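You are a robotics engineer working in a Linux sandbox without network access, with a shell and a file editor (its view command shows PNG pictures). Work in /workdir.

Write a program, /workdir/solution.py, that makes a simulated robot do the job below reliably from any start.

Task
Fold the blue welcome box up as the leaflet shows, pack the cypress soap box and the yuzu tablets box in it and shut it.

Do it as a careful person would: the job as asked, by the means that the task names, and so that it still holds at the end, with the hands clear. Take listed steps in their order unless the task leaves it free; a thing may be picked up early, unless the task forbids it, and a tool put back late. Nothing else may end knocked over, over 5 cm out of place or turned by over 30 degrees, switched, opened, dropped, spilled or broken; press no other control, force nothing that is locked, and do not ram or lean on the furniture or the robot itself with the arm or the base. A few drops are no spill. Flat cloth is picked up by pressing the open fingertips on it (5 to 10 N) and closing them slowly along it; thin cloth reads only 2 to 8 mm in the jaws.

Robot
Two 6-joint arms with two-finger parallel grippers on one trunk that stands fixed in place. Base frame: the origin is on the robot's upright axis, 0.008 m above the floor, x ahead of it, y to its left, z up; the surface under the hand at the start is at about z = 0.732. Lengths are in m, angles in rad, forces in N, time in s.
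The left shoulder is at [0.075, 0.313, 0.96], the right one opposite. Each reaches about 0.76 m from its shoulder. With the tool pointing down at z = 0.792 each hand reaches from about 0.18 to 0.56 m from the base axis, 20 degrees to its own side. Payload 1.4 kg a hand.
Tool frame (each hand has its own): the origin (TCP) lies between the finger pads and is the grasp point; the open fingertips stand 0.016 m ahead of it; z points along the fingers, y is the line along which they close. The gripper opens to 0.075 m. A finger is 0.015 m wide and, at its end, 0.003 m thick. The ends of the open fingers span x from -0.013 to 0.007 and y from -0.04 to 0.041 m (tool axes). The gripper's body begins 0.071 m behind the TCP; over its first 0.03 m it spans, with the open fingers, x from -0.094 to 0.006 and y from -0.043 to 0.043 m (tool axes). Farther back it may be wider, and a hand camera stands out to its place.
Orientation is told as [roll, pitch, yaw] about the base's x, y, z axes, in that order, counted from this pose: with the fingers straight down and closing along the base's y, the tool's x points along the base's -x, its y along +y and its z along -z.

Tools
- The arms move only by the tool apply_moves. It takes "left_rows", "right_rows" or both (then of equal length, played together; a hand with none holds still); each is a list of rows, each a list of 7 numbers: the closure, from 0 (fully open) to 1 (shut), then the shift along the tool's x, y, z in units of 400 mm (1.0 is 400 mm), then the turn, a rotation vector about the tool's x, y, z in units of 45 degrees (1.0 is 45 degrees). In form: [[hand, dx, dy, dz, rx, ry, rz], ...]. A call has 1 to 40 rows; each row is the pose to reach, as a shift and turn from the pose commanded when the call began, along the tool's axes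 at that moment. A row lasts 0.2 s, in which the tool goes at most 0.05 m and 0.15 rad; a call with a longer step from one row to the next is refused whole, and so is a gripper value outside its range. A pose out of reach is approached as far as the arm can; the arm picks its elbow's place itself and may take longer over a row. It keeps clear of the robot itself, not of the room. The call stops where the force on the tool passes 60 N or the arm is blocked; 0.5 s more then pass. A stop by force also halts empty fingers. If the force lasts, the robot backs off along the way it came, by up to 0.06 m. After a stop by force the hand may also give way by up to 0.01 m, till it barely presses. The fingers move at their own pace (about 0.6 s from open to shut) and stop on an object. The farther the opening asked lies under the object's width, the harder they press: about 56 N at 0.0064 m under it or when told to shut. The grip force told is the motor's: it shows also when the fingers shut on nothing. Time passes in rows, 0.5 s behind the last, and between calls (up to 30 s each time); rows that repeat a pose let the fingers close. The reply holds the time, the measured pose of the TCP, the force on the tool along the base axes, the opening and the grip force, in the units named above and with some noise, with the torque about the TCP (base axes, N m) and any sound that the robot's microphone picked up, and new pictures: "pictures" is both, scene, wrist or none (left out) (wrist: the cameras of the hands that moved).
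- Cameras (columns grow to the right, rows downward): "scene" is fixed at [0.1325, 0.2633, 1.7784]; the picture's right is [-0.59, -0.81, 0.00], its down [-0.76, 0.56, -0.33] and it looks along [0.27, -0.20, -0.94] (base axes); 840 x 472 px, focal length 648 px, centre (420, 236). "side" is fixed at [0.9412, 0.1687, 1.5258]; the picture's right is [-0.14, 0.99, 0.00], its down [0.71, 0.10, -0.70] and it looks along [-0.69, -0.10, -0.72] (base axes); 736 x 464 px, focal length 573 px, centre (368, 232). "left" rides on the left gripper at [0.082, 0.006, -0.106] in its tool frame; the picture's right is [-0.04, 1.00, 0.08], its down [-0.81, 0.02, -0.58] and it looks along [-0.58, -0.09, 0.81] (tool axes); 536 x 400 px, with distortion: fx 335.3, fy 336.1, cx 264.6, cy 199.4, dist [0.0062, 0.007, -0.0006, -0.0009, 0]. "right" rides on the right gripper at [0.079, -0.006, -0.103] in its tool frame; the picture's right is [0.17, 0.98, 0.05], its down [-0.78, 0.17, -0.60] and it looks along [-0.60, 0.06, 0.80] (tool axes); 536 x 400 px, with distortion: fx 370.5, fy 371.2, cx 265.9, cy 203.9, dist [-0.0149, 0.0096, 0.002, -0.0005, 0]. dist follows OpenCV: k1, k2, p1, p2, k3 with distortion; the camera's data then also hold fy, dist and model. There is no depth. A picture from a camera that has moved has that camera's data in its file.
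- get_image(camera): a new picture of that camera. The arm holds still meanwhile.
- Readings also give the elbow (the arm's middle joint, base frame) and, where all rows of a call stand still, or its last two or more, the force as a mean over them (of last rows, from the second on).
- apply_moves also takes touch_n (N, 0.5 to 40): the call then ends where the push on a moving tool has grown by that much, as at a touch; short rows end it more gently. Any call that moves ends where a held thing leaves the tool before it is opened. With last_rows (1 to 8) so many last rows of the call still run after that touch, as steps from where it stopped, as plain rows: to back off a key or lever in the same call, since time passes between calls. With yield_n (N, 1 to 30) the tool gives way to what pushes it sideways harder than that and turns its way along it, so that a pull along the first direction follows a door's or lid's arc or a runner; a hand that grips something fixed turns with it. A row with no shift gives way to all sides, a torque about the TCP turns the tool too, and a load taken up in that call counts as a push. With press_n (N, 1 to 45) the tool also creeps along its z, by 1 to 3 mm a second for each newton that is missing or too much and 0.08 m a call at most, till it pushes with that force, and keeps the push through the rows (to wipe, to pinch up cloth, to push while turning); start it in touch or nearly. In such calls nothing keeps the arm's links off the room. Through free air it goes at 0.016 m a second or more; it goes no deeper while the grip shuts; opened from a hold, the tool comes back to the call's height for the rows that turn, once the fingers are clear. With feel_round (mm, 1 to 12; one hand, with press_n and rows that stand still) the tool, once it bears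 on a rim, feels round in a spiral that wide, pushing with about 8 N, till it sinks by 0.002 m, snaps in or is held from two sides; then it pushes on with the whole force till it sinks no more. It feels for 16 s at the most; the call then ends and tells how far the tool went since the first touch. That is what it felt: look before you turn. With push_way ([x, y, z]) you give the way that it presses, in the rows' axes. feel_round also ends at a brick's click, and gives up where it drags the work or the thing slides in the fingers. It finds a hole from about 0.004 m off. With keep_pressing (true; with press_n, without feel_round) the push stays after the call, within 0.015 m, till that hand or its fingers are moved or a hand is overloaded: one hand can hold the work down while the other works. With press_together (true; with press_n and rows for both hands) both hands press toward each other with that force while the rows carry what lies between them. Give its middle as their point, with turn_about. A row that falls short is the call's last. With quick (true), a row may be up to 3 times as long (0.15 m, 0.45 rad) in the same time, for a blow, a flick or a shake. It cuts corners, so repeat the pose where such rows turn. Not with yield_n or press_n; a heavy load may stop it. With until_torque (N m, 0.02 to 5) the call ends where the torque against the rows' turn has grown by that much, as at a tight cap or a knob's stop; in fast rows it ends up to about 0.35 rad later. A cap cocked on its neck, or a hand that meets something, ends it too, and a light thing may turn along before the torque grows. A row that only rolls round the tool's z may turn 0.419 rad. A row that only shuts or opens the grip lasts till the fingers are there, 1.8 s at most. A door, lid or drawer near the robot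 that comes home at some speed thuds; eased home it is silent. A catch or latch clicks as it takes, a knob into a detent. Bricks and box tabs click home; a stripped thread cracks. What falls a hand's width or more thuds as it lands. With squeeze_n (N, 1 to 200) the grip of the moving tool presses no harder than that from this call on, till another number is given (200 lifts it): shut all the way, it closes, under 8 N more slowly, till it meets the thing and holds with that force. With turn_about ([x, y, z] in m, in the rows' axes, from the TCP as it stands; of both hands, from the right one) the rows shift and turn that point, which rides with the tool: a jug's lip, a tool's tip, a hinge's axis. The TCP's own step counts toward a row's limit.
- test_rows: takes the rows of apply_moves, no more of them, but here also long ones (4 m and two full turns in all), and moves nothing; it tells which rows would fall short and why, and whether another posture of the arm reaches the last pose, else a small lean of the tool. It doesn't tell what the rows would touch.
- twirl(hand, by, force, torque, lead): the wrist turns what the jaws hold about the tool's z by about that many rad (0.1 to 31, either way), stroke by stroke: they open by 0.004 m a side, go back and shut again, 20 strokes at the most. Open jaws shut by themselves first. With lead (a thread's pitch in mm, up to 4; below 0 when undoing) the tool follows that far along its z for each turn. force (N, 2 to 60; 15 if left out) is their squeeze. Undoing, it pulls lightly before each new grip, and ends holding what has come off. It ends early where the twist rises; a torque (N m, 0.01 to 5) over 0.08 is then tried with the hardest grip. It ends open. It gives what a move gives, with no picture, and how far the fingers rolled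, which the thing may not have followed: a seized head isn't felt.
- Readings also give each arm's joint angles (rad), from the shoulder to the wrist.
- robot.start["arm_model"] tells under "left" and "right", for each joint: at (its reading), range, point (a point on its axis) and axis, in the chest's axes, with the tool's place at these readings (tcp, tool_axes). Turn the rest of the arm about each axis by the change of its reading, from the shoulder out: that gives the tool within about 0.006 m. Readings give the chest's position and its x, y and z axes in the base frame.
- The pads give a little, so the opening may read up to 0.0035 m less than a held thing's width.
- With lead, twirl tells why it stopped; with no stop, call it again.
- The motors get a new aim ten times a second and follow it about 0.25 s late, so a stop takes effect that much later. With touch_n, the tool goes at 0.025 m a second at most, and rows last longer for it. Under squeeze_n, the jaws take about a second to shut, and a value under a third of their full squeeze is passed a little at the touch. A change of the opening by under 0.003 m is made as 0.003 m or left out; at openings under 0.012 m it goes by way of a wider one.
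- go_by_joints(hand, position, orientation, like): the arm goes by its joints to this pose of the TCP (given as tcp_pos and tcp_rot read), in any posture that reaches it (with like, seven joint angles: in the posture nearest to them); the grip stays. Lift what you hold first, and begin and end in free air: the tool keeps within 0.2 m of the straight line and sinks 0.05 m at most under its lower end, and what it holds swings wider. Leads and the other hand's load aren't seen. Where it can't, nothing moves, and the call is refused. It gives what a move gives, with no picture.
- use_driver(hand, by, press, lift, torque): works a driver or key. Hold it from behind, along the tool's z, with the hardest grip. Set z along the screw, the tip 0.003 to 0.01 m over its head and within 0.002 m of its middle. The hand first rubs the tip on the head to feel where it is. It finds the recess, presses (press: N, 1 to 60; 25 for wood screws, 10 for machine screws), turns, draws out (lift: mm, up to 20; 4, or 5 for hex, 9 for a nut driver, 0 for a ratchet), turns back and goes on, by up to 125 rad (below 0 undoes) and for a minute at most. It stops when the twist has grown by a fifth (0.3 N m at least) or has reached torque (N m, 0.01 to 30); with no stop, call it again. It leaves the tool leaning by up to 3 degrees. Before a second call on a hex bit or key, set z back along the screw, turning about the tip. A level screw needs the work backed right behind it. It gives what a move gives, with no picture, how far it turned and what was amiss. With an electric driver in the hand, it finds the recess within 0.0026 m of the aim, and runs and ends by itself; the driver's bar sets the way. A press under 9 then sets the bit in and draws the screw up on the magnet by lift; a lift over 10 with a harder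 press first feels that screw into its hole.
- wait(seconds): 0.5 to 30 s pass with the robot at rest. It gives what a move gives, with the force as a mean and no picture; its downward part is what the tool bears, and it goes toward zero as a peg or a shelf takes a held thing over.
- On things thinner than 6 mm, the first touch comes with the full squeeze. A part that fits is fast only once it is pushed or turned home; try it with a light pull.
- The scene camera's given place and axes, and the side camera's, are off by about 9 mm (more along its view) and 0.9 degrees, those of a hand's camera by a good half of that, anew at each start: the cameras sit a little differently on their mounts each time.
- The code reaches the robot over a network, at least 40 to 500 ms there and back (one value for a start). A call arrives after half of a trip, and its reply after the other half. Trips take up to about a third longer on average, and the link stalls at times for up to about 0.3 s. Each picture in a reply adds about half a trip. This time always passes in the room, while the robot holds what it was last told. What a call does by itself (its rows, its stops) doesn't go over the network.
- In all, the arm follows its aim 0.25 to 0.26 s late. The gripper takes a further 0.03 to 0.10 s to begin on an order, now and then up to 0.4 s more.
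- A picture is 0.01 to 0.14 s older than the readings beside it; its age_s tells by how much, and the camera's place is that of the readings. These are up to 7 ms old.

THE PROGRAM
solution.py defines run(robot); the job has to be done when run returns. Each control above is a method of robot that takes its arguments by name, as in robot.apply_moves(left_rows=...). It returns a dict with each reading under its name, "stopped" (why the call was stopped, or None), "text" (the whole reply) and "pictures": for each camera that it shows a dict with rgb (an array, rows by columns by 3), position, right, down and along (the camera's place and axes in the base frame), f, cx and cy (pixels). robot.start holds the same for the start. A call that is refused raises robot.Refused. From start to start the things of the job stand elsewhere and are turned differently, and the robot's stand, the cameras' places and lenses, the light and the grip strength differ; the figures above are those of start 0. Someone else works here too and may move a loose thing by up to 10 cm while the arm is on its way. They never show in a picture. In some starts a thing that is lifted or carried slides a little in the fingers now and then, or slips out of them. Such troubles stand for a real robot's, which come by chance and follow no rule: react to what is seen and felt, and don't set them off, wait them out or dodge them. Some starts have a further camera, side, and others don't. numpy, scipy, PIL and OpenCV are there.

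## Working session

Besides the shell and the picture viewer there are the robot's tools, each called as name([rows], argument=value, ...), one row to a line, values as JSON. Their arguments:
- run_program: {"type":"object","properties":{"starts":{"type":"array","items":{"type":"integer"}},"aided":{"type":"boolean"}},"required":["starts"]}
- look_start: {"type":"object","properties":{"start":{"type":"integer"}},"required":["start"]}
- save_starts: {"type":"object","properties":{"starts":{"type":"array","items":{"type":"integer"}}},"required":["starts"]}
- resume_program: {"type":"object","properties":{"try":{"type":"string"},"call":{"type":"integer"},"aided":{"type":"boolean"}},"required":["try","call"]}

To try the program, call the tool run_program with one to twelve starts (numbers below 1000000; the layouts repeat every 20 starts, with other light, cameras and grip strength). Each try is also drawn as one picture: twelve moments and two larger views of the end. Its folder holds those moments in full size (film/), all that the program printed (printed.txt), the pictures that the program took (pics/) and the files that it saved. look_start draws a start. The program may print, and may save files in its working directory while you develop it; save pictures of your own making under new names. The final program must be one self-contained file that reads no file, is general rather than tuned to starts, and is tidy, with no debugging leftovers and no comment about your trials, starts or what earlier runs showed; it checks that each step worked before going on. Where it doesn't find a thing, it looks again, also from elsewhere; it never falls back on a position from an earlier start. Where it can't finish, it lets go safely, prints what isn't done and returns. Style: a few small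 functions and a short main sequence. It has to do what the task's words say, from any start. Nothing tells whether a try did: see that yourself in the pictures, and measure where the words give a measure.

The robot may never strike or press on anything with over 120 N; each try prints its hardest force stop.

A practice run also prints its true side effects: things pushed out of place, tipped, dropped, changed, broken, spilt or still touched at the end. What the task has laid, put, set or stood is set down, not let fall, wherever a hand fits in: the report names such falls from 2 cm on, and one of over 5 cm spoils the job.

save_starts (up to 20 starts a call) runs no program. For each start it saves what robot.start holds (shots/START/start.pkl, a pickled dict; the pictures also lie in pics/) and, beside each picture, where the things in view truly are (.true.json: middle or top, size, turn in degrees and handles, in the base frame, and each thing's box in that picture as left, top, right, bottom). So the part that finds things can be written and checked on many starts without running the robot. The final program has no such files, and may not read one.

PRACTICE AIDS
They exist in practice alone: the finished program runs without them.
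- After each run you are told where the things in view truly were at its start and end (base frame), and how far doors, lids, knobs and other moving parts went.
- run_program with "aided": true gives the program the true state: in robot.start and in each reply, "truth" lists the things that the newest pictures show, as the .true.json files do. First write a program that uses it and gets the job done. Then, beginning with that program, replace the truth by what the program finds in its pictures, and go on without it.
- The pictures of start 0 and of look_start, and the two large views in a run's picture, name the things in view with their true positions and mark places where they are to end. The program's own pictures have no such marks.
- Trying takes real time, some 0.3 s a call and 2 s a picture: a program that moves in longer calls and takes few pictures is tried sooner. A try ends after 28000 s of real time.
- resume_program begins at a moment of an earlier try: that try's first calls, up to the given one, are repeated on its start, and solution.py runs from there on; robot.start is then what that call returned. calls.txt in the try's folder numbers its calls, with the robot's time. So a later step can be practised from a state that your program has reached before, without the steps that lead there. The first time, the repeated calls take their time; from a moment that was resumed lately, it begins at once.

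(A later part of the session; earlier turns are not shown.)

run_program(starts=[48,53,55,59,66,72,61,62,63,70,71,78], aided=true)

```text
start 48: the program ran to its end; ended at 1296 s after 600 calls; force stops 0; side effects: none; picture: runs/098_start48/film.png
truly, at the start (base frame, m): blue welcome box middle [0.337, 0.084, 0.74], turned -122.0 degrees; cypress soap box middle [0.466, -0.296, 0.747], turned -92.0 degrees; blue welcome box inside top [0.34, 0.082, 0.742], turned -122.0 degrees; yuzu tablets box middle [0.549, 0.358, 0.747], turned -83.0 degrees; blue welcome box left front ear middle [0.329, 0.221, 0.74], turned to -0.0 degrees (shut 90.0, open 0.0); blue welcome box left inner wall middle [0.436, 0.242, 0.74], turned to -0.0 degrees (shut 90.0, open 0.0); blue welcome box left wall top middle [0.419, 0.215, 0.74], turned to -0.0 degrees (shut 90.0, open 0.0); blue welcome box left outer wall middle [0.402, 0.188, 0.74], turned to -0.0 degrees (shut 90.0, open 0.0); blue welcome box right inner wall middle [0.238, -0.074, 0.74], turned to -0.0 degrees (shut 90.0, open 0.0)
truly, at the end (base frame, m): blue welcome box middle [0.376, -0.003, 0.74], turned -89.0 degrees; cypress soap box middle [0.386, -0.002, 0.75], turned -87.0 degrees; blue welcome box inside top [0.38, -0.003, 0.742], turned -89.0 degrees; yuzu tablets box middle [0.384, -0.005, 0.768], turned -89.0 degrees; blue welcome box right wall top middle [0.377, -0.093, 0.798], turned to 94.4 degrees (shut 90.0, open 0.0); blue welcome box left wall top middle [0.374, 0.087, 0.798], turned to 92.7 degrees (shut 90.0, open 0.0); blue welcome box right front ear middle [0.348, -0.094, 0.768], turned to 89.4 degrees (shut 90.0, open 0.0); blue welcome box left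 front ear middle [0.345, 0.086, 0.768], turned to 89.4 degrees (shut 90.0, open 0.0); blue welcome box right outer wall middle [0.377, -0.097, 0.769], turned to 89.5 degrees (shut 90.0, open 0.0); blue welcome box right lid wing middle [0.378, -0.085, 0.775], turned to 88.9 degrees (shut 90.0, open 0.0); blue welcome box right inner wall middle [0.377, -0.089, 0.769], turned to 84.9 degrees (shut 90.0, open 0.0); blue welcome box left outer wall middle [0.374, 0.09, 0.769], turned to 89.5 degrees (shut 90.0, open 0.0); blue welcome box left inner wall middle [0.374, 0.083, 0.77], turned to 86.6 degrees (shut 90.0, open 0.0); blue welcome box left lid wing middle [0.375, 0.078, 0.775], turned to 91.2 degrees (shut 90.0, open 0.0); blue welcome box right back ear middle [0.406, -0.093, 0.767], turned to 89.5 degrees (shut 90.0, open 0.0); blue welcome box left back ear middle [0.403, 0.087, 0.767], turned to 89.5 degrees (shut 90.0, open 0.0)
truly, parts that move: blue welcome box left front ear turns from 90 (shut) to 0 (open) degrees: -0 at the start, -11.2 to 153.9 on the way, 89.4 at the end; blue welcome box left inner wall turns from 90 (shut) to 0 (open) degrees: -0 at the start, -0 to 108.2 on the way, 86.6 at the end; blue welcome box left wall top turns from 90 (shut) to 0 (open) degrees: -0 at the start, -0 to 99.7 on the way, 92.7 at the end; blue welcome box left outer wall turns from 90 (shut) to 0 (open) degrees: -0 at the start, -0 to 90.5 on the way, 89.5 at the end; blue welcome box right inner wall turns from 90 (shut) to 0 (open) degrees: -0 at the start, -0 to 111.4 on the way, 84.9 at the end; blue welcome box front wall turns from 90 (shut) to 0 (open) degrees: 0 at the start, 0 to 141.8 on the way, 89.3 at the end; blue welcome box left back ear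 turns from 90 (shut) to 0 (open) degrees: 0 at the start, -17.4 to 145.6 on the way, 89.5 at the end; blue welcome box back wall turns from 90 (shut) to 0 (open) degrees: -0 at the start, -0 to 144.6 on the way, 91.1 at the end
DONE 1848 s

start 53: the program ran to its end; ended at 1905 s after 946 calls; force stops 0; side effects: none; picture: runs/098_start53/film.png
truly, at the start (base frame, m): blue welcome box middle [0.252, -0.098, 0.747], turned -104.0 degrees; cypress soap box middle [0.363, -0.357, 0.754], turned 154.0 degrees; blue welcome box inside top [0.256, -0.099, 0.748], turned -104.0 degrees; yuzu tablets box middle [0.539, 0.209, 0.754], turned -139.0 degrees; blue welcome box right back ear middle [0.302, -0.226, 0.747], turned to 0.0 degrees (shut 90.0, open 0.0); blue welcome box right lid wing middle [0.382, -0.236, 0.747], turned to 0.0 degrees (shut 90.0, open 0.0); blue welcome box right outer wall middle [0.223, -0.217, 0.747], turned to -0.0 degrees (shut 90.0, open 0.0); blue welcome box right wall top middle [0.215, -0.248, 0.747], turned to -0.0 degrees (shut 90.0, open 0.0); blue welcome box back wall middle [0.33, -0.117, 0.747], turned to -0.0 degrees (shut 90.0, open 0.0); blue welcome box right inner wall middle [0.207, -0.279, 0.747], turned to -0.0 degrees (shut 90.0, open 0.0); blue welcome box lid middle [0.407, -0.136, 0.747], turned to -0.0 degrees (shut 90.0, open 0.0); blue welcome box tuck flap middle [0.48, -0.154, 0.747], turned to -0.0 degrees (shut 90.0, open 0.0); blue welcome box right front ear middle [0.148, -0.188, 0.747], turned to -0.0 degrees (shut 90.0, open 0.0); blue welcome box front wall middle [0.174, -0.079, 0.747], turned to 0.0 degrees (shut 90.0, open 0.0); blue welcome box left lid wing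 middle [0.432, -0.036, 0.747], turned to 0.0 degrees (shut 90.0, open 0.0); blue welcome box left back ear middle [0.356, -0.008, 0.747], turned to 0.0 degrees (shut 90.0, open 0.0)
truly, at the end (base frame, m): blue welcome box middle [0.397, -0.008, 0.747], turned -87.0 degrees; cypress soap box middle [0.408, -0.006, 0.757], turned -86.0 degrees; blue welcome box inside top [0.401, -0.007, 0.748], turned -87.0 degrees; yuzu tablets box middle [0.406, -0.01, 0.774], turned 92.0 degrees; blue welcome box left wall top middle [0.393, 0.082, 0.804], turned to 94.1 degrees (shut 90.0, open 0.0); blue welcome box right wall top middle [0.401, -0.098, 0.804], turned to 94.7 degrees (shut 90.0, open 0.0); blue welcome box right front ear middle [0.372, -0.099, 0.775], turned to 89.4 degrees (shut 90.0, open 0.0); blue welcome box left front ear middle [0.364, 0.081, 0.775], turned to 89.5 degrees (shut 90.0, open 0.0); blue welcome box left outer wall middle [0.393, 0.086, 0.776], turned to 89.5 degrees (shut 90.0, open 0.0); blue welcome box right outer wall middle [0.402, -0.101, 0.776], turned to 89.5 degrees (shut 90.0, open 0.0); blue welcome box left lid wing middle [0.394, 0.074, 0.783], turned to 89.8 degrees (shut 90.0, open 0.0); blue welcome box left inner wall middle [0.393, 0.079, 0.776], turned to 85.2 degrees (shut 90.0, open 0.0); blue welcome box right lid wing middle [0.401, -0.089, 0.783], turned to 91.7 degrees (shut 90.0, open 0.0); blue welcome box right inner wall middle [0.401, -0.094, 0.776], turned to 84.6 degrees (shut 90.0, open 0.0); blue welcome box left back ear middle [0.422, 0.084, 0.774], turned to 89.5 degrees (shut 90.0, open 0.0); blue welcome box right back ear middle [0.43, -0.096, 0.774], turned to 89.5 degrees (shut 90.0, open 0.0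)
truly, parts that move: blue welcome box right back ear turns from 90 (shut) to 0 (open) degrees: 0 at the start, -4.6 to 149.6 on the way, 89.5 at the end; blue welcome box right lid wing turns from 90 (shut) to 0 (open) degrees: 0 at the start, -0.2 to 159.3 on the way, 91.7 at the end; blue welcome box right outer wall turns from 90 (shut) to 0 (open) degrees: -0 at the start, -0.8 to 90.5 on the way, 89.5 at the end; blue welcome box right wall top turns from 90 (shut) to 0 (open) degrees: -0 at the start, -0.4 to 98.7 on the way, 94.7 at the end; blue welcome box back wall turns from 90 (shut) to 0 (open) degrees: -0 at the start, -0 to 138.6 on the way, 91 at the end; blue welcome box right inner wall turns from 90 (shut) to 0 (open) degrees: -0 at the start, -0 to 111.5 on the way, 84.6 at the end; blue welcome box lid turns from 90 (shut) to 0 (open) degrees: -0 at the start, -8 to 91.4 on the way, 89.7 at the end; blue welcome box tuck flap turns from 90 (shut) to 0 (open) degrees: -0 at the start, -0.1 to 118.2 on the way, 89.9 at the end
DONE 2492 s

start 55: the program ran to its end; ended at 1387 s after 774 calls; force stops 0; side effects: none; picture: runs/098_start55/film.png
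truly, at the start (base frame, m): blue welcome box middle [0.337, 0.101, 0.732], turned -66.0 degrees; cypress soap box middle [0.565, -0.192, 0.74], turned 124.0 degrees; blue welcome box inside top [0.34, 0.103, 0.733], turned -66.0 degrees; yuzu tablets box middle [0.494, 0.434, 0.738], turned 10.0 degrees; blue welcome box left inner wall middle [0.261, 0.271, 0.732], turned to -0.0 degrees (shut 90.0, open 0.0); blue welcome box left wall top middle [0.274, 0.242, 0.732], turned to -0.0 degrees (shut 90.0, open 0.0); blue welcome box left outer wall middle [0.287, 0.213, 0.732], turned to -0.0 degrees (shut 90.0, open 0.0); blue welcome box left back ear middle [0.363, 0.236, 0.732], turned to 0.0 degrees (shut 90.0, open 0.0); blue welcome box left lid wing middle [0.441, 0.26, 0.732], turned to 0.0 degrees (shut 90.0, open 0.0); blue welcome box left front ear middle [0.219, 0.171, 0.732], turned to -0.0 degrees (shut 90.0, open 0.0); blue welcome box right inner wall middle [0.413, -0.069, 0.732], turned to -0.0 degrees (shut 90.0, open 0.0); blue pyjama top middle [0.518, 0.754, 0.764], its own corners (two of the hem, then the upper outer ends) [[0.564, 0.663, 0.734], [0.553, 0.754, 0.732], [0.579, 0.832, 0.734], [0.429, 0.706, 0.731]], the middle of its top edge [0.464, 0.841, 0.741], 23% lying open
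truly, at the end (base frame, m): blue welcome box middle [0.373, -0.009, 0.732], turned -90.0 degrees; cypress soap box middle [0.385, -0.007, 0.743], turned -89.0 degrees; blue welcome box inside top [0.377, -0.009, 0.733], turned -90.0 degrees; yuzu tablets box middle [0.385, -0.013, 0.76], turned -90.0 degrees; blue welcome box right wall top middle [0.373, -0.1, 0.79], turned to 90.4 degrees (shut 90.0, open 0.0); blue welcome box left wall top middle [0.372, 0.081, 0.79], turned to 93.0 degrees (shut 90.0, open 0.0); blue welcome box right front ear middle [0.344, -0.1, 0.76], turned to 89.4 degrees (shut 90.0, open 0.0); blue welcome box left front ear middle [0.343, 0.08, 0.76], turned to 89.4 degrees (shut 90.0, open 0.0); blue welcome box right outer wall middle [0.374, -0.103, 0.761], turned to 89.5 degrees (shut 90.0, open 0.0); blue welcome box left outer wall middle [0.372, 0.084, 0.761], turned to 89.5 degrees (shut 90.0, open 0.0); blue welcome box right inner wall middle [0.373, -0.096, 0.762], turned to 88.9 degrees (shut 90.0, open 0.0); blue welcome box right lid wing middle [0.375, -0.091, 0.767], turned to 92.1 degrees (shut 90.0, open 0.0); blue welcome box left inner wall middle [0.372, 0.077, 0.761], turned to 86.3 degrees (shut 90.0, open 0.0); blue welcome box left lid wing middle [0.373, 0.072, 0.767], turned to 90.7 degrees (shut 90.0, open 0.0); blue welcome box right back ear middle [0.402, -0.099, 0.759], turned to 89.4 degrees (shut 90.0, open 0.0); blue welcome box left back ear middle [0.4, 0.081, 0.759], turned to 89.4 degrees (shut 90.0, open 0.0)
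truly, parts that move: blue welcome box left inner wall turns from 90 (shut) to 0 (open) degrees: -0 at the start, -0 to 110.8 on the way, 86.3 at the end; blue welcome box left wall top turns from 90 (shut) to 0 (open) degrees: -0 at the start, -0 to 99.5 on the way, 93 at the end; blue welcome box left outer wall turns from 90 (shut) to 0 (open) degrees: -0 at the start, -0 to 90.5 on the way, 89.5 at the end; blue welcome box left back ear turns from 90 (shut) to 0 (open) degrees: 0 at the start, -11 to 147 on the way, 89.4 at the end; blue welcome box left lid wing turns from 90 (shut) to 0 (open) degrees: 0 at the start, 0 to 160.9 on the way, 90.7 at the end; blue welcome box left front ear turns from 90 (shut) to 0 (open) degrees: -0 at the start, -19.4 to 149.9 on the way, 89.4 at the end; blue welcome box right inner wall turns from 90 (shut) to 0 (open) degrees: -0 at the start, -0 to 110.5 on the way, 88.9 at the end; blue welcome box back wall turns from 90 (shut) to 0 (open) degrees: -0 at the start, -0 to 141.4 on the way, 91.1 at the end
DONE 1946 s

start 59: the program ran to its end; ended at 1538 s after 713 calls; force stops 0; side effects: none; picture: runs/098_start59/film.png
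truly, at the start (base frame, m): blue welcome box middle [0.393, -0.129, 0.746], turned -89.0 degrees; cypress soap box middle [0.512, -0.379, 0.754], turned 177.0 degrees; blue welcome box inside top [0.397, -0.129, 0.747], turned -89.0 degrees; yuzu tablets box middle [0.454, 0.212, 0.752], turned 118.0 degrees; blue welcome box left front ear middle [0.312, -0.018, 0.746], turned to -0.0 degrees (shut 90.0, open 0.0); blue welcome box left wall top middle [0.39, 0.026, 0.746], turned to -0.0 degrees (shut 90.0, open 0.0); blue welcome box left inner wall middle [0.39, 0.057, 0.746], turned to -0.0 degrees (shut 90.0, open 0.0); blue welcome box left outer wall middle [0.391, -0.007, 0.746], turned to -0.0 degrees (shut 90.0, open 0.0); blue welcome box front wall middle [0.313, -0.131, 0.746], turned to 0.0 degrees (shut 90.0, open 0.0); blue welcome box left back ear middle [0.47, -0.015, 0.746], turned to 0.0 degrees (shut 90.0, open 0.0); blue welcome box back wall middle [0.474, -0.128, 0.746], turned to -0.0 degrees (shut 90.0, open 0.0); blue welcome box right front ear middle [0.316, -0.243, 0.746], turned to -0.0 degrees (shut 90.0, open 0.0); blue welcome box left lid wing middle [0.551, -0.023, 0.746], turned to 0.0 degrees (shut 90.0, open 0.0); blue welcome box right inner wall middle [0.397, -0.315, 0.746], turned to -0.0 degrees (shut 90.0, open 0.0); blue welcome box right outer wall middle [0.396, -0.252, 0.746], turned to -0.0 degrees (shut 90.0, open 0.0); blue welcome box right wall top middle [0.396, -0.284, 0.746], turned to -0.0 degrees (shut 90.0, open 0.0)
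truly, at the end (base frame, m): blue welcome box middle [0.375, -0.006, 0.746], turned -90.0 degrees; cypress soap box middle [0.387, -0.006, 0.757], turned -89.0 degrees; blue welcome box inside top [0.379, -0.006, 0.747], turned -90.0 degrees; yuzu tablets box middle [0.382, -0.01, 0.774], turned 90.0 degrees; blue welcome box right wall top middle [0.374, -0.096, 0.804], turned to 94.1 degrees (shut 90.0, open 0.0); blue welcome box left wall top middle [0.375, 0.084, 0.804], turned to 94.3 degrees (shut 90.0, open 0.0); blue welcome box left front ear middle [0.345, 0.084, 0.774], turned to 89.4 degrees (shut 90.0, open 0.0); blue welcome box right outer wall middle [0.374, -0.099, 0.775], turned to 89.5 degrees (shut 90.0, open 0.0); blue welcome box right lid wing middle [0.376, -0.088, 0.781], turned to 90.9 degrees (shut 90.0, open 0.0); blue welcome box right inner wall middle [0.374, -0.092, 0.775], turned to 85.2 degrees (shut 90.0, open 0.0); blue welcome box left outer wall middle [0.375, 0.088, 0.775], turned to 89.5 degrees (shut 90.0, open 0.0); blue welcome box left inner wall middle [0.375, 0.081, 0.775], turned to 85.0 degrees (shut 90.0, open 0.0); blue welcome box left lid wing middle [0.376, 0.076, 0.781], turned to 91.5 degrees (shut 90.0, open 0.0); blue welcome box left back ear middle [0.403, 0.084, 0.773], turned to 89.5 degrees (shut 90.0, open 0.0); blue welcome box front wall middle [0.323, -0.006, 0.775], turned to 89.3 degrees (shut 90.0, open 0.0); blue welcome box lid middle [0.375, -0.006, 0.802], turned to 91.5 degrees (shut 90.0, open 0.0)
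truly, parts that move: blue welcome box left front ear turns from 90 (shut) to 0 (open) degrees: -0 at the start, -10.5 to 152.9 on the way, 89.4 at the end; blue welcome box left wall top turns from 90 (shut) to 0 (open) degrees: -0 at the start, -0 to 99.6 on the way, 94.3 at the end; blue welcome box left inner wall turns from 90 (shut) to 0 (open) degrees: -0 at the start, -0 to 111.1 on the way, 85 at the end; blue welcome box left outer wall turns from 90 (shut) to 0 (open) degrees: -0 at the start, -0 to 90.4 on the way, 89.5 at the end; blue welcome box front wall turns from 90 (shut) to 0 (open) degrees: 0 at the start, 0 to 142.6 on the way, 89.3 at the end; blue welcome box left back ear turns from 90 (shut) to 0 (open) degrees: 0 at the start, -10.4 to 148.3 on the way, 89.5 at the end; blue welcome box back wall turns from 90 (shut) to 0 (open) degrees: -0 at the start, -0 to 142.3 on the way, 91.1 at the end; blue welcome box right front ear turns from 90 (shut) to 0 (open) degrees: -0 at the start, -10.5 to 158.4 on the way, 89.4 at the end
DONE 2050 s

start 66: the program ran to its end; ended at 1541 s after 725 calls; force stops 0; side effects: none; picture: runs/098_start66/film.png
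truly, at the start (base frame, m): blue welcome box middle [0.29, 0.174, 0.74], turned -82.0 degrees; cypress soap box middle [0.439, -0.124, 0.747], turned -144.0 degrees; blue welcome box inside top [0.294, 0.175, 0.742], turned -82.0 degrees; yuzu tablets box middle [0.399, 0.504, 0.747], turned 149.0 degrees; blue welcome box left inner wall middle [0.265, 0.359, 0.74], turned to -0.0 degrees (shut 90.0, open 0.0); blue welcome box left wall top middle [0.269, 0.328, 0.74], turned to -0.0 degrees (shut 90.0, open 0.0); blue welcome box left front ear middle [0.196, 0.275, 0.74], turned to -0.0 degrees (shut 90.0, open 0.0); blue welcome box left outer wall middle [0.273, 0.296, 0.74], turned to -0.0 degrees (shut 90.0, open 0.0); blue welcome box right inner wall middle [0.316, -0.01, 0.74], turned to -0.0 degrees (shut 90.0, open 0.0); blue welcome box left back ear middle [0.353, 0.297, 0.74], turned to 0.0 degrees (shut 90.0, open 0.0); blue pyjama top middle [0.406, 0.788, 0.773], its own corners (two of the hem, then the upper outer ends) [[0.452, 0.698, 0.742], [0.441, 0.789, 0.74], [0.466, 0.867, 0.743], [0.317, 0.739, 0.74]], the middle of its top edge [0.351, 0.875, 0.749], 23% lying open; blue welcome box right wall top middle [0.311, 0.021, 0.74], turned to -0.0 degrees (shut 90.0, open 0.0)
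truly, at the end (base frame, m): blue welcome box middle [0.385, 0.008, 0.74], turned -89.0 degrees; cypress soap box middle [0.397, 0.007, 0.75], turned -89.0 degrees; blue welcome box inside top [0.389, 0.008, 0.742], turned -89.0 degrees; yuzu tablets box middle [0.398, 0.005, 0.768], turned 90.0 degrees; blue welcome box left wall top middle [0.384, 0.098, 0.798], turned to 94.3 degrees (shut 90.0, open 0.0); blue welcome box left front ear middle [0.355, 0.097, 0.768], turned to 89.4 degrees (shut 90.0, open 0.0); blue welcome box right wall top middle [0.387, -0.083, 0.798], turned to 91.7 degrees (shut 90.0, open 0.0); blue welcome box left outer wall middle [0.384, 0.101, 0.769], turned to 89.5 degrees (shut 90.0, open 0.0); blue welcome box right front ear middle [0.357, -0.083, 0.768], turned to 89.4 degrees (shut 90.0, open 0.0); blue welcome box left lid wing middle [0.385, 0.089, 0.775], turned to 90.7 degrees (shut 90.0, open 0.0); blue welcome box left inner wall middle [0.384, 0.094, 0.77], turned to 85.0 degrees (shut 90.0, open 0.0); blue welcome box right outer wall middle [0.387, -0.086, 0.769], turned to 89.5 degrees (shut 90.0, open 0.0); blue welcome box right inner wall middle [0.387, -0.079, 0.77], turned to 87.6 degrees (shut 90.0, open 0.0); blue welcome box right lid wing middle [0.388, -0.074, 0.775], turned to 90.7 degrees (shut 90.0, open 0.0); blue welcome box left back ear middle [0.413, 0.098, 0.767], turned to 89.5 degrees (shut 90.0, open 0.0); blue welcome box right back ear middle [0.415, -0.082, 0.767], turned to 89.5 degrees (shut 90.0, open 0.0)
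truly, parts that move: blue welcome box left inner wall turns from 90 (shut) to 0 (open) degrees: -0 at the start, -0 to 110.1 on the way, 85 at the end; blue welcome box left wall top turns from 90 (shut) to 0 (open) degrees: -0 at the start, -0.1 to 99.8 on the way, 94.3 at the end; blue welcome box left front ear turns from 90 (shut) to 0 (open) degrees: -0 at the start, -16.4 to 149 on the way, 89.4 at the end; blue welcome box left outer wall turns from 90 (shut) to 0 (open) degrees: -0 at the start, -0 to 90.4 on the way, 89.5 at the end; blue welcome box right inner wall turns from 90 (shut) to 0 (open) degrees: -0 at the start, -0 to 110.2 on the way, 87.6 at the end; blue welcome box left back ear turns from 90 (shut) to 0 (open) degrees: 0 at the start, -24.3 to 149.1 on the way, 89.5 at the end; blue welcome box right wall top turns from 90 (shut) to 0 (open) degrees: -0 at the start, -0.5 to 98.9 on the way, 91.7 at the end; blue welcome box left lid wing turns from 90 (shut) to 0 (open) degrees: 0 at the start, 0 to 157.2 on the way, 90.7 at the end
DONE 1921 s

start 72: the program ran to its end; ended at 1698 s after 908 calls; force stops 0; side effects: none; picture: runs/098_start72/film.png
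truly, at the start (base frame, m): blue welcome box middle [0.267, 0.041, 0.732], turned -118.0 degrees; cypress soap box middle [0.454, -0.223, 0.739], turned -158.0 degrees; blue welcome box inside top [0.27, 0.039, 0.733], turned -118.0 degrees; yuzu tablets box middle [0.463, 0.354, 0.738], turned 130.0 degrees; blue welcome box left inner wall middle [0.355, 0.205, 0.732], turned to -0.0 degrees (shut 90.0, open 0.0); blue welcome box right lid wing middle [0.359, -0.126, 0.732], turned to 0.0 degrees (shut 90.0, open 0.0); blue welcome box left front ear middle [0.25, 0.177, 0.732], turned to -0.0 degrees (shut 90.0, open 0.0); blue welcome box right inner wall middle [0.179, -0.123, 0.732], turned to -0.0 degrees (shut 90.0, open 0.0); blue welcome box left wall top middle [0.34, 0.177, 0.732], turned to -0.0 degrees (shut 90.0, open 0.0); blue welcome box right back ear middle [0.283, -0.096, 0.732], turned to 0.0 degrees (shut 90.0, open 0.0); blue welcome box right wall top middle [0.193, -0.096, 0.732], turned to -0.0 degrees (shut 90.0, open 0.0); blue welcome box left outer wall middle [0.325, 0.149, 0.732], turned to -0.0 degrees (shut 90.0, open 0.0)
truly, at the end (base frame, m): blue welcome box middle [0.392, -0.013, 0.732], turned -86.0 degrees; blue welcome box inside top [0.396, -0.012, 0.733], turned -86.0 degrees; yuzu tablets box middle [0.404, -0.016, 0.759], turned 95.0 degrees; blue welcome box right wall top middle [0.399, -0.103, 0.789], turned to 93.7 degrees (shut 90.0, open 0.0); blue welcome box left wall top middle [0.386, 0.077, 0.789], turned to 93.1 degrees (shut 90.0, open 0.0); blue welcome box right outer wall middle [0.4, -0.106, 0.761], turned to 89.5 degrees (shut 90.0, open 0.0); blue welcome box right inner wall middle [0.399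, -0.099, 0.761], turned to 85.6 degrees (shut 90.0, open 0.0); blue welcome box right lid wing middle [0.4, -0.093, 0.766], turned to 93.2 degrees (shut 90.0, open 0.0); blue welcome box left front ear middle [0.356, 0.075, 0.759], turned to 89.4 degrees (shut 90.0, open 0.0); blue welcome box left outer wall middle [0.385, 0.08, 0.761], turned to 89.5 degrees (shut 90.0, open 0.0); blue welcome box left inner wall middle [0.386, 0.073, 0.761], turned to 86.2 degrees (shut 90.0, open 0.0); blue welcome box left lid wing middle [0.387, 0.068, 0.766], turned to 92.2 degrees (shut 90.0, open 0.0); blue welcome box right back ear middle [0.428, -0.1, 0.759], turned to 89.5 degrees (shut 90.0, open 0.0); blue welcome box left back ear middle [0.414, 0.079, 0.759], turned to 89.5 degrees (shut 90.0, open 0.0); blue welcome box front wall middle [0.341, -0.017, 0.76], turned to 89.3 degrees (shut 90.0, open 0.0); blue welcome box tuck flap middle [0.344, -0.017, 0.76], turned to 88.0 degrees (shut 90.0, open 0.0)
truly, parts that move: blue welcome box left inner wall turns from 90 (shut) to 0 (open) degrees: -0 at the start, -0 to 111.4 on the way, 86.2 at the end; blue welcome box right lid wing turns from 90 (shut) to 0 (open) degrees: 0 at the start, -0.4 to 162.2 on the way, 93.2 at the end; blue welcome box left front ear turns from 90 (shut) to 0 (open) degrees: -0 at the start, -7.6 to 151.9 on the way, 89.4 at the end; blue welcome box right inner wall turns from 90 (shut) to 0 (open) degrees: -0 at the start, -0.1 to 106.2 on the way, 85.6 at the end; blue welcome box left wall top turns from 90 (shut) to 0 (open) degrees: -0 at the start, -0 to 99.5 on the way, 93.1 at the end; blue welcome box right back ear turns from 90 (shut) to 0 (open) degrees: 0 at the start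, -6.1 to 148.8 on the way, 89.5 at the end; blue welcome box right wall top turns from 90 (shut) to 0 (open) degrees: -0 at the start, -0.5 to 98.8 on the way, 93.7 at the end; blue welcome box left outer wall turns from 90 (shut) to 0 (open) degrees: -0 at the start, -0 to 90.4 on the way, 89.5 at the end
DONE 2432 s

start 61: the program ran to its end; ended at 1514 s after 807 calls; force stops 0; side effects: none; picture: runs/098_start61/film.png
truly, at the start (base frame, m): blue welcome box middle [0.379, -0.088, 0.733], turned -105.0 degrees; cypress soap box middle [0.518, -0.433, 0.742], turned 79.0 degrees; blue welcome box inside top [0.382, -0.089, 0.735], turned -105.0 degrees; yuzu tablets box middle [0.606, 0.207, 0.741], turned -7.0 degrees; blue welcome box right inner wall middle [0.33, -0.267, 0.733], turned to -0.0 degrees (shut 90.0, open 0.0); blue welcome box right wall top middle [0.338, -0.237, 0.733], turned to -0.0 degrees (shut 90.0, open 0.0); blue welcome box left inner wall middle [0.427, 0.092, 0.733], turned to -0.0 degrees (shut 90.0, open 0.0); blue welcome box right outer wall middle [0.346, -0.206, 0.733], turned to -0.0 degrees (shut 90.0, open 0.0); blue welcome box right front ear middle [0.273, -0.175, 0.733], turned to -0.0 degrees (shut 90.0, open 0.0); blue welcome box left wall top middle [0.419, 0.062, 0.733], turned to -0.0 degrees (shut 90.0, open 0.0); blue welcome box left front ear middle [0.332, 0.042, 0.733], turned to -0.0 degrees (shut 90.0, open 0.0)
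truly, at the end (base frame, m): blue welcome box middle [0.384, 0.0, 0.733], turned -86.0 degrees; cypress soap box middle [0.397, 0.002, 0.745], turned 94.0 degrees; blue welcome box inside top [0.388, 0.0, 0.735], turned -86.0 degrees; yuzu tablets box middle [0.398, -0.001, 0.763], turned -87.0 degrees; blue welcome box left wall top middle [0.378, 0.09, 0.791], turned to 92.3 degrees (shut 90.0, open 0.0); blue welcome box right wall top middle [0.39, -0.09, 0.791], turned to 92.9 degrees (shut 90.0, open 0.0); blue welcome box left front ear middle [0.348, 0.087, 0.761], turned to 89.4 degrees (shut 90.0, open 0.0); blue welcome box right front ear middle [0.361, -0.092, 0.761], turned to 89.4 degrees (shut 90.0, open 0.0); blue welcome box left outer wall middle [0.377, 0.093, 0.763], turned to 89.5 degrees (shut 90.0, open 0.0); blue welcome box left inner wall middle [0.378, 0.086, 0.763], turned to 87.0 degrees (shut 90.0, open 0.0); blue welcome box left lid wing middle [0.379, 0.081, 0.768], turned to 90.6 degrees (shut 90.0, open 0.0); blue welcome box right outer wall middle [0.391, -0.094, 0.763], turned to 89.5 degrees (shut 90.0, open 0.0); blue welcome box right lid wing middle [0.391, -0.082, 0.768], turned to 90.4 degrees (shut 90.0, open 0.0); blue welcome box right inner wall middle [0.39, -0.087, 0.763], turned to 86.4 degrees (shut 90.0, open 0.0); blue welcome box left back ear middle [0.406, 0.092, 0.761], turned to 89.4 degrees (shut 90.0, open 0.0); blue welcome box right back ear middle [0.419, -0.088, 0.761], turned to 89.5 degrees (shut 90.0, open 0.0)
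truly, parts that move: blue welcome box right inner wall turns from 90 (shut) to 0 (open) degrees: -0 at the start, -0 to 112 on the way, 86.4 at the end; blue welcome box right wall top turns from 90 (shut) to 0 (open) degrees: -0 at the start, -0.5 to 98.7 on the way, 92.9 at the end; blue welcome box left inner wall turns from 90 (shut) to 0 (open) degrees: -0 at the start, -0.1 to 110.8 on the way, 87 at the end; blue welcome box right outer wall turns from 90 (shut) to 0 (open) degrees: -0 at the start, -0.9 to 90.4 on the way, 89.5 at the end; blue welcome box right front ear turns from 90 (shut) to 0 (open) degrees: -0 at the start, -9.8 to 155.1 on the way, 89.4 at the end; blue welcome box left wall top turns from 90 (shut) to 0 (open) degrees: -0 at the start, -0 to 99.3 on the way, 92.3 at the end; blue welcome box left front ear turns from 90 (shut) to 0 (open) degrees: -0 at the start, -9.8 to 161.6 on the way, 89.4 at the end; blue welcome box right back ear turns from 90 (shut) to 0 (open) degrees: 0 at the start, -17.8 to 146.1 on the way, 89.5 at the end
DONE 2230 s

start 62: the program ran to its end; ended at 1270 s after 712 calls; force stops 0; side effects: none; picture: runs/098_start62/film.png
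truly, at the start (base frame, m): blue welcome box middle [0.424, -0.014, 0.733], turned -55.0 degrees; cypress soap box middle [0.575, -0.233, 0.741], turned -16.0 degrees; blue welcome box inside top [0.428, -0.012, 0.735], turned -55.0 degrees; yuzu tablets box middle [0.501, 0.308, 0.739], turned 144.0 degrees; blue welcome box left inner wall middle [0.318, 0.139, 0.733], turned to -0.0 degrees (shut 90.0, open 0.0); blue welcome box right front ear middle [0.423, -0.151, 0.733], turned to -0.0 degrees (shut 90.0, open 0.0); blue welcome box left wall top middle [0.336, 0.114, 0.733], turned to -0.0 degrees (shut 90.0, open 0.0); blue pyjama top middle [0.63, 0.599, 0.766], its own corners (two of the hem, then the upper outer ends) [[0.666, 0.504, 0.735], [0.665, 0.596, 0.733], [0.699, 0.671, 0.736], [0.536, 0.561, 0.733]], the middle of its top edge [0.585, 0.692, 0.742], 23% lying open
truly, at the end (base frame, m): blue welcome box middle [0.383, 0.012, 0.733], turned -89.0 degrees; cypress soap box middle [0.397, 0.011, 0.744], turned 90.0 degrees; blue welcome box inside top [0.387, 0.012, 0.735], turned -89.0 degrees; yuzu tablets box middle [0.397, 0.008, 0.761], turned 91.0 degrees; blue welcome box left wall top middle [0.382, 0.102, 0.791], turned to 94.1 degrees (shut 90.0, open 0.0); blue welcome box left front ear middle [0.352, 0.101, 0.761], turned to 89.4 degrees (shut 90.0, open 0.0); blue welcome box right wall top middle [0.384, -0.079, 0.791], turned to 93.1 degrees (shut 90.0, open 0.0); blue welcome box left outer wall middle [0.382, 0.105, 0.762], turned to 89.5 degrees (shut 90.0, open 0.0); blue welcome box left lid wing middle [0.383, 0.093, 0.768], turned to 91.7 degrees (shut 90.0, open 0.0); blue welcome box left inner wall middle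 [0.382, 0.098, 0.763], turned to 85.2 degrees (shut 90.0, open 0.0); blue welcome box right outer wall middle [0.384, -0.082, 0.762], turned to 89.5 degrees (shut 90.0, open 0.0); blue welcome box right inner wall middle [0.384, -0.075, 0.763], turned to 86.2 degrees (shut 90.0, open 0.0); blue welcome box right lid wing middle [0.385, -0.07, 0.768], turned to 91.9 degrees (shut 90.0, open 0.0); blue welcome box left back ear middle [0.41, 0.102, 0.76], turned to 89.5 degrees (shut 90.0, open 0.0); blue welcome box front wall middle [0.331, 0.011, 0.762], turned to 89.3 degrees (shut 90.0, open 0.0); blue welcome box lid middle [0.383, 0.012, 0.789], turned to 91.5 degrees (shut 90.0, open 0.0)
truly, parts that move: blue welcome box left inner wall turns from 90 (shut) to 0 (open) degrees: -0 at the start, -0.1 to 111.3 on the way, 85.2 at the end; blue welcome box right front ear turns from 90 (shut) to 0 (open) degrees: -0 at the start, -23.5 to 150.8 on the way, 89.4 at the end; blue welcome box left wall top turns from 90 (shut) to 0 (open) degrees: -0 at the start, -0 to 99.7 on the way, 94.1 at the end; blue welcome box left back ear turns from 90 (shut) to 0 (open) degrees: 0 at the start, -27.8 to 147.4 on the way, 89.5 at the end; blue welcome box left lid wing turns from 90 (shut) to 0 (open) degrees: 0 at the start, 0 to 159.7 on the way, 91.7 at the end; blue welcome box left outer wall turns from 90 (shut) to 0 (open) degrees: -0 at the start, -0 to 90.4 on the way, 89.5 at the end; blue welcome box back wall turns from 90 (shut) to 0 (open) degrees: -0 at the start, -0 to 148.1 on the way, 91.1 at the end; blue welcome box left front ear turns from 90 (shut) to 0 (open) degrees: -0 at the start, -23.5 to 150.7 on the way, 89.4 at the end
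DONE 1682 s

start 63: the program ran to its end; ended at 1434 s after 663 calls; force stops 0; side effects: none; picture: runs/098_start63/film.png
truly, at the start (base frame, m): blue welcome box middle [0.312, 0.087, 0.739], turned -86.0 degrees; cypress soap box middle [0.396, -0.213, 0.747], turned 151.0 degrees; blue welcome box inside top [0.316, 0.087, 0.74], turned -86.0 degrees; yuzu tablets box middle [0.488, 0.367, 0.745], turned -16.0 degrees; blue welcome box right front ear middle [0.241, -0.031, 0.739], turned to -0.0 degrees (shut 90.0, open 0.0); blue welcome box right outer wall middle [0.32, -0.036, 0.739], turned to -0.0 degrees (shut 90.0, open 0.0); blue welcome box right wall top middle [0.322, -0.068, 0.739], turned to -0.0 degrees (shut 90.0, open 0.0); blue welcome box right inner wall middle [0.324, -0.099, 0.739], turned to -0.0 degrees (shut 90.0, open 0.0); blue welcome box right back ear middle [0.398, -0.021, 0.739], turned to 0.0 degrees (shut 90.0, open 0.0); blue welcome box front wall middle [0.232, 0.081, 0.739], turned to 0.0 degrees (shut 90.0, open 0.0); blue welcome box back wall middle [0.393, 0.092, 0.739], turned to -0.0 degrees (shut 90.0, open 0.0); blue welcome box right lid wing middle [0.478, -0.006, 0.739], turned to 0.0 degrees (shut 90.0, open 0.0); blue welcome box left front ear middle [0.226, 0.194, 0.739], turned to -0.0 degrees (shut 90.0, open 0.0); blue welcome box lid middle [0.471, 0.097, 0.739], turned to -0.0 degrees (shut 90.0, open 0.0); blue welcome box left outer wall middle [0.305, 0.209, 0.739], turned to -0.0 degrees (shut 90.0, open 0.0); blue welcome box left inner wall middle [0.3, 0.273, 0.739], turned to -0.0 degrees (shut 90.0, open 0.0)
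truly, at the end (base frame, m): blue welcome box middle [0.387, -0.007, 0.739], turned -88.0 degrees; cypress soap box middle [0.401, -0.007, 0.75], turned -87.0 degrees; blue welcome box inside top [0.391, -0.006, 0.74], turned -88.0 degrees; yuzu tablets box middle [0.405, -0.011, 0.767], turned -87.0 degrees; blue welcome box left wall top middle [0.383, 0.084, 0.796], turned to 94.2 degrees (shut 90.0, open 0.0); blue welcome box right wall top middle [0.39, -0.097, 0.797], turned to 91.9 degrees (shut 90.0, open 0.0); blue welcome box right front ear middle [0.36, -0.098, 0.766], turned to 89.4 degrees (shut 90.0, open 0.0); blue welcome box left front ear middle [0.354, 0.082, 0.766], turned to 89.4 degrees (shut 90.0, open 0.0); blue welcome box left outer wall middle [0.383, 0.087, 0.768], turned to 89.5 degrees (shut 90.0, open 0.0); blue welcome box right outer wall middle [0.39, -0.1, 0.768], turned to 89.5 degrees (shut 90.0, open 0.0); blue welcome box left inner wall middle [0.384, 0.08, 0.768], turned to 85.1 degrees (shut 90.0, open 0.0); blue welcome box left lid wing middle [0.385, 0.074, 0.773], turned to 93.0 degrees (shut 90.0, open 0.0); blue welcome box right inner wall middle [0.39, -0.093, 0.768], turned to 87.4 degrees (shut 90.0, open 0.0); blue welcome box right lid wing middle [0.391, -0.087, 0.773], turned to 93.0 degrees (shut 90.0, open 0.0); blue welcome box left back ear middle [0.412, 0.084, 0.766], turned to 89.5 degrees (shut 90.0, open 0.0); blue welcome box right back ear middle [0.418, -0.096, 0.766], turned to 89.5 degrees (shut 90.0, open 0.0)
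truly, parts that move: blue welcome box right front ear turns from 90 (shut) to 0 (open) degrees: -0 at the start, -24.4 to 150.6 on the way, 89.4 at the end; blue welcome box right outer wall turns from 90 (shut) to 0 (open) degrees: -0 at the start, -1.3 to 90.4 on the way, 89.5 at the end; blue welcome box right wall top turns from 90 (shut) to 0 (open) degrees: -0 at the start, -0.6 to 94 on the way, 91.9 at the end; blue welcome box right inner wall turns from 90 (shut) to 0 (open) degrees: -0 at the start, -0 to 110.3 on the way, 87.4 at the end; blue welcome box right back ear turns from 90 (shut) to 0 (open) degrees: 0 at the start, -13.1 to 149.1 on the way, 89.5 at the end; blue welcome box front wall turns from 90 (shut) to 0 (open) degrees: 0 at the start, 0 to 147 on the way, 89.2 at the end; blue welcome box back wall turns from 90 (shut) to 0 (open) degrees: -0 at the start, -0 to 142.4 on the way, 91.2 at the end; blue welcome box right lid wing turns from 90 (shut) to 0 (open) degrees: 0 at the start, 0 to 162.1 on the way, 93 at the end
DONE 1931 s

start 70: the program ran to its end; ended at 1625 s after 836 calls; force stops 0; side effects: none; picture: runs/098_start70/film.png
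truly, at the start (base frame, m): blue welcome box middle [0.394, 0.13, 0.739], turned -95.0 degrees; cypress soap box middle [0.581, -0.092, 0.746], turned 88.0 degrees; blue welcome box inside top [0.398, 0.13, 0.74], turned -95.0 degrees; yuzu tablets box middle [0.56, 0.368, 0.745], turned 99.0 degrees; blue welcome box left inner wall middle [0.411, 0.316, 0.739], turned to -0.0 degrees (shut 90.0, open 0.0); blue welcome box left front ear middle [0.326, 0.249, 0.739], turned to -0.0 degrees (shut 90.0, open 0.0); blue welcome box left wall top middle [0.408, 0.284, 0.739], turned to -0.0 degrees (shut 90.0, open 0.0); blue welcome box left outer wall middle [0.405, 0.252, 0.739], turned to -0.0 degrees (shut 90.0, open 0.0); blue welcome box right inner wall middle [0.377, -0.055, 0.739], turned to -0.0 degrees (shut 90.0, open 0.0); blue welcome box right wall top middle [0.38, -0.024, 0.739], turned to -0.0 degrees (shut 90.0, open 0.0)
truly, at the end (base frame, m): blue welcome box middle [0.381, 0.019, 0.739], turned -90.0 degrees; cypress soap box middle [0.391, 0.018, 0.749], turned 90.0 degrees; blue welcome box inside top [0.385, 0.019, 0.74], turned -90.0 degrees; yuzu tablets box middle [0.39, 0.019, 0.765], turned 89.0 degrees; blue welcome box left wall top middle [0.381, 0.11, 0.797], turned to 94.2 degrees (shut 90.0, open 0.0); blue welcome box right wall top middle [0.381, -0.071, 0.797], turned to 92.2 degrees (shut 90.0, open 0.0); blue welcome box left front ear middle [0.351, 0.109, 0.767], turned to 89.4 degrees (shut 90.0, open 0.0); blue welcome box right front ear middle [0.352, -0.071, 0.767], turned to 89.4 degrees (shut 90.0, open 0.0); blue welcome box left outer wall middle [0.381, 0.113, 0.768], turned to 89.5 degrees (shut 90.0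, open 0.0); blue welcome box right outer wall middle [0.381, -0.074, 0.768], turned to 89.5 degrees (shut 90.0, open 0.0); blue welcome box left inner wall middle [0.381, 0.106, 0.768], turned to 85.1 degrees (shut 90.0, open 0.0); blue welcome box left lid wing middle [0.382, 0.1, 0.773], turned to 92.3 degrees (shut 90.0, open 0.0); blue welcome box right inner wall middle [0.381, -0.067, 0.768], turned to 87.1 degrees (shut 90.0, open 0.0); blue welcome box right lid wing middle [0.382, -0.061, 0.774], turned to 93.5 degrees (shut 90.0, open 0.0); blue welcome box left back ear middle [0.409, 0.109, 0.766], turned to 89.5 degrees (shut 90.0, open 0.0); blue welcome box right back ear middle [0.409, -0.071, 0.766], turned to 89.5 degrees (shut 90.0, open 0.0)
truly, parts that move: blue welcome box left inner wall turns from 90 (shut) to 0 (open) degrees: -0 at the start, -0 to 111.7 on the way, 85.1 at the end; blue welcome box left front ear turns from 90 (shut) to 0 (open) degrees: -0 at the start, -21.3 to 149.2 on the way, 89.4 at the end; blue welcome box left wall top turns from 90 (shut) to 0 (open) degrees: -0 at the start, -0 to 99.5 on the way, 94.2 at the end; blue welcome box left outer wall turns from 90 (shut) to 0 (open) degrees: -0 at the start, -0 to 90.4 on the way, 89.5 at the end; blue welcome box right inner wall turns from 90 (shut) to 0 (open) degrees: -0 at the start, -0 to 111 on the way, 87.1 at the end; blue welcome box right wall top turns from 90 (shut) to 0 (open) degrees: -0 at the start, -0.6 to 98.1 on the way, 92.2 at the end; blue welcome box front wall turns from 90 (shut) to 0 (open) degrees: 0 at the start, 0 to 146.2 on the way, 89.2 at the end; blue welcome box left back ear turns from 90 (shut) to 0 (open) degrees: 0 at the start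, -11.2 to 149.6 on the way, 89.5 at the end
DONE 2099 s

start 71: the program ran to its end; ended at 1279 s after 748 calls; force stops 0; side effects: none; picture: runs/098_start71/film.png
truly, at the start (base frame, m): blue welcome box middle [0.294, 0.116, 0.736], turned -85.0 degrees; cypress soap box middle [0.473, -0.088, 0.743], turned 67.0 degrees; blue welcome box inside top [0.298, 0.116, 0.737], turned -85.0 degrees; yuzu tablets box middle [0.372, 0.49, 0.743], turned 26.0 degrees; blue welcome box right outer wall middle [0.304, -0.007, 0.736], turned to -0.0 degrees (shut 90.0, open 0.0); blue welcome box right front ear middle [0.224, -0.003, 0.736], turned to -0.0 degrees (shut 90.0, open 0.0); blue welcome box right wall top middle [0.306, -0.039, 0.736], turned to -0.0 degrees (shut 90.0, open 0.0); blue welcome box right inner wall middle [0.309, -0.07, 0.736], turned to -0.0 degrees (shut 90.0, open 0.0); blue welcome box right back ear middle [0.382, 0.01, 0.736], turned to 0.0 degrees (shut 90.0, open 0.0); blue welcome box front wall middle [0.214, 0.109, 0.736], turned to 0.0 degrees (shut 90.0, open 0.0); blue welcome box left wall top middle [0.282, 0.27, 0.736], turned to -0.0 degrees (shut 90.0, open 0.0); blue welcome box left inner wall middle [0.279, 0.301, 0.736], turned to -0.0 degrees (shut 90.0, open 0.0); blue welcome box left outer wall middle [0.284, 0.238, 0.736], turned to -0.0 degrees (shut 90.0, open 0.0); blue welcome box back wall middle [0.374, 0.122, 0.736], turned to -0.0 degrees (shut 90.0, open 0.0); blue welcome box left front ear middle [0.206, 0.221, 0.736], turned to -0.0 degrees (shut 90.0, open 0.0); blue welcome box left back ear middle [0.364, 0.234, 0.736], turned to 0.0 degrees (shut 90.0, open 0.0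)
truly, at the end (base frame, m): blue welcome box middle [0.387, 0.021, 0.736], turned -91.0 degrees; cypress soap box middle [0.399, 0.019, 0.746], turned 88.0 degrees; blue welcome box inside top [0.391, 0.021, 0.737], turned -91.0 degrees; yuzu tablets box middle [0.402, 0.016, 0.763], turned -92.0 degrees; blue welcome box left wall top middle [0.389, 0.112, 0.793], turned to 93.8 degrees (shut 90.0, open 0.0); blue welcome box right wall top middle [0.385, -0.069, 0.794], turned to 91.7 degrees (shut 90.0, open 0.0); blue welcome box left front ear middle [0.359, 0.112, 0.763], turned to 89.4 degrees (shut 90.0, open 0.0); blue welcome box left outer wall middle [0.389, 0.115, 0.765], turned to 89.5 degrees (shut 90.0, open 0.0); blue welcome box left lid wing middle [0.39, 0.103, 0.77], turned to 90.8 degrees (shut 90.0, open 0.0); blue welcome box left inner wall middle [0.389, 0.108, 0.765], turned to 85.5 degrees (shut 90.0, open 0.0); blue welcome box right outer wall middle [0.385, -0.072, 0.765], turned to 89.5 degrees (shut 90.0, open 0.0); blue welcome box right inner wall middle [0.385, -0.065, 0.765], turned to 87.6 degrees (shut 90.0, open 0.0); blue welcome box right lid wing middle [0.386, -0.06, 0.77], turned to 92.6 degrees (shut 90.0, open 0.0); blue welcome box left back ear middle [0.417, 0.111, 0.763], turned to 89.5 degrees (shut 90.0, open 0.0); blue welcome box right back ear middle [0.413, -0.069, 0.763], turned to 89.5 degrees (shut 90.0, open 0.0); blue welcome box front wall middle [0.335, 0.023, 0.764], turned to 89.2 degrees (shut 90.0, open 0.0)
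truly, parts that move: blue welcome box right outer wall turns from 90 (shut) to 0 (open) degrees: -0 at the start, -0.1 to 90.2 on the way, 89.5 at the end; blue welcome box right front ear turns from 90 (shut) to 0 (open) degrees: -0 at the start, -20.9 to 150.6 on the way, 89.4 at the end; blue welcome box right wall top turns from 90 (shut) to 0 (open) degrees: -0 at the start, -0.5 to 91.9 on the way, 91.7 at the end; blue welcome box right inner wall turns from 90 (shut) to 0 (open) degrees: -0 at the start, -0 to 108.7 on the way, 87.6 at the end; blue welcome box right back ear turns from 90 (shut) to 0 (open) degrees: 0 at the start, -13.4 to 149.8 on the way, 89.5 at the end; blue welcome box front wall turns from 90 (shut) to 0 (open) degrees: 0 at the start, 0 to 145.7 on the way, 89.2 at the end; blue welcome box left wall top turns from 90 (shut) to 0 (open) degrees: -0 at the start, -0 to 99.5 on the way, 93.8 at the end; blue welcome box left inner wall turns from 90 (shut) to 0 (open) degrees: -0 at the start, -0 to 110.8 on the way, 85.5 at the end
DONE 1767 s

start 78: the program ran to its end; ended at 1208 s after 625 calls; force stops 0; side effects: none; picture: runs/098_start78/film.png
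truly, at the start (base frame, m): blue welcome box middle [0.359, -0.02, 0.742], turned -105.0 degrees; cypress soap box middle [0.588, -0.226, 0.75], turned 120.0 degrees; blue welcome box inside top [0.363, -0.021, 0.744], turned -105.0 degrees; yuzu tablets box middle [0.354, 0.377, 0.749], turned 50.0 degrees; blue pyjama top middle [0.414, 0.667, 0.775], its own corners (two of the hem, then the upper outer ends) [[0.469, 0.582, 0.744], [0.449, 0.672, 0.742], [0.466, 0.752, 0.745], [0.33, 0.61, 0.742]], the middle of its top edge [0.35, 0.748, 0.751], 23% lying open; blue welcome box right inner wall middle [0.311, -0.2, 0.742], turned to -0.0 degrees (shut 90.0, open 0.0); blue welcome box right wall top middle [0.319, -0.169, 0.742], turned to -0.0 degrees (shut 90.0, open 0.0); blue welcome box right outer wall middle [0.328, -0.138, 0.742], turned to -0.0 degrees (shut 90.0, open 0.0); blue welcome box left inner wall middle [0.408, 0.16, 0.742], turned to -0.0 degrees (shut 90.0, open 0.0); blue welcome box right back ear middle [0.407, -0.149, 0.742], turned to 0.0 degrees (shut 90.0, open 0.0); blue welcome box right front ear middle [0.254, -0.108, 0.742], turned to -0.0 degrees (shut 90.0, open 0.0); blue welcome box left front ear middle [0.312, 0.109, 0.742], turned to -0.0 degrees (shut 90.0, open 0.0); blue welcome box left wall top middle [0.4, 0.13, 0.742], turned to -0.0 degrees (shut 90.0, open 0.0)
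truly, at the end (base frame, m): blue welcome box middle [0.382, 0.025, 0.742], turned -90.0 degrees; cypress soap box middle [0.392, 0.02, 0.753], turned -88.0 degrees; blue welcome box inside top [0.386, 0.025, 0.744], turned -90.0 degrees; yuzu tablets box middle [0.393, 0.022, 0.77], turned -89.0 degrees; blue welcome box left wall top middle [0.381, 0.115, 0.8], turned to 94.1 degrees (shut 90.0, open 0.0); blue welcome box left front ear middle [0.352, 0.114, 0.77], turned to 89.4 degrees (shut 90.0, open 0.0); blue welcome box right wall top middle [0.382, -0.066, 0.8], turned to 92.8 degrees (shut 90.0, open 0.0); blue welcome box left outer wall middle [0.381, 0.118, 0.772], turned to 89.5 degrees (shut 90.0, open 0.0); blue welcome box right front ear middle [0.353, -0.066, 0.77], turned to 89.4 degrees (shut 90.0, open 0.0); blue welcome box left inner wall middle [0.381, 0.111, 0.772], turned to 85.1 degrees (shut 90.0, open 0.0); blue welcome box left lid wing middle [0.382, 0.106, 0.777], turned to 92.5 degrees (shut 90.0, open 0.0); blue welcome box right outer wall middle [0.382, -0.069, 0.772], turned to 89.5 degrees (shut 90.0, open 0.0); blue welcome box right inner wall middle [0.382, -0.062, 0.772], turned to 86.5 degrees (shut 90.0, open 0.0); blue welcome box right lid wing middle [0.383, -0.057, 0.777], turned to 90.0 degrees (shut 90.0, open 0.0); blue welcome box left back ear middle [0.409, 0.115, 0.769], turned to 89.5 degrees (shut 90.0, open 0.0); blue welcome box right back ear middle [0.411, -0.065, 0.769], turned to 89.5 degrees (shut 90.0, open 0.0)
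truly, parts that move: blue welcome box right inner wall turns from 90 (shut) to 0 (open) degrees: -0 at the start, -0 to 110.8 on the way, 86.5 at the end; blue welcome box right wall top turns from 90 (shut) to 0 (open) degrees: -0 at the start, -0.6 to 98.2 on the way, 92.8 at the end; blue welcome box right outer wall turns from 90 (shut) to 0 (open) degrees: -0 at the start, -0.1 to 90.4 on the way, 89.5 at the end; blue welcome box left inner wall turns from 90 (shut) to 0 (open) degrees: -0 at the start, -0 to 110.3 on the way, 85.1 at the end; blue welcome box right back ear turns from 90 (shut) to 0 (open) degrees: 0 at the start, -13.1 to 150.5 on the way, 89.5 at the end; blue welcome box right front ear turns from 90 (shut) to 0 (open) degrees: -0 at the start, -11.9 to 150.7 on the way, 89.4 at the end; blue welcome box left front ear turns from 90 (shut) to 0 (open) degrees: -0 at the start, -11.9 to 155.1 on the way, 89.4 at the end; blue welcome box left wall top turns from 90 (shut) to 0 (open) degrees: -0 at the start, -0 to 99.5 on the way, 94.1 at the end
DONE 1815 s
```

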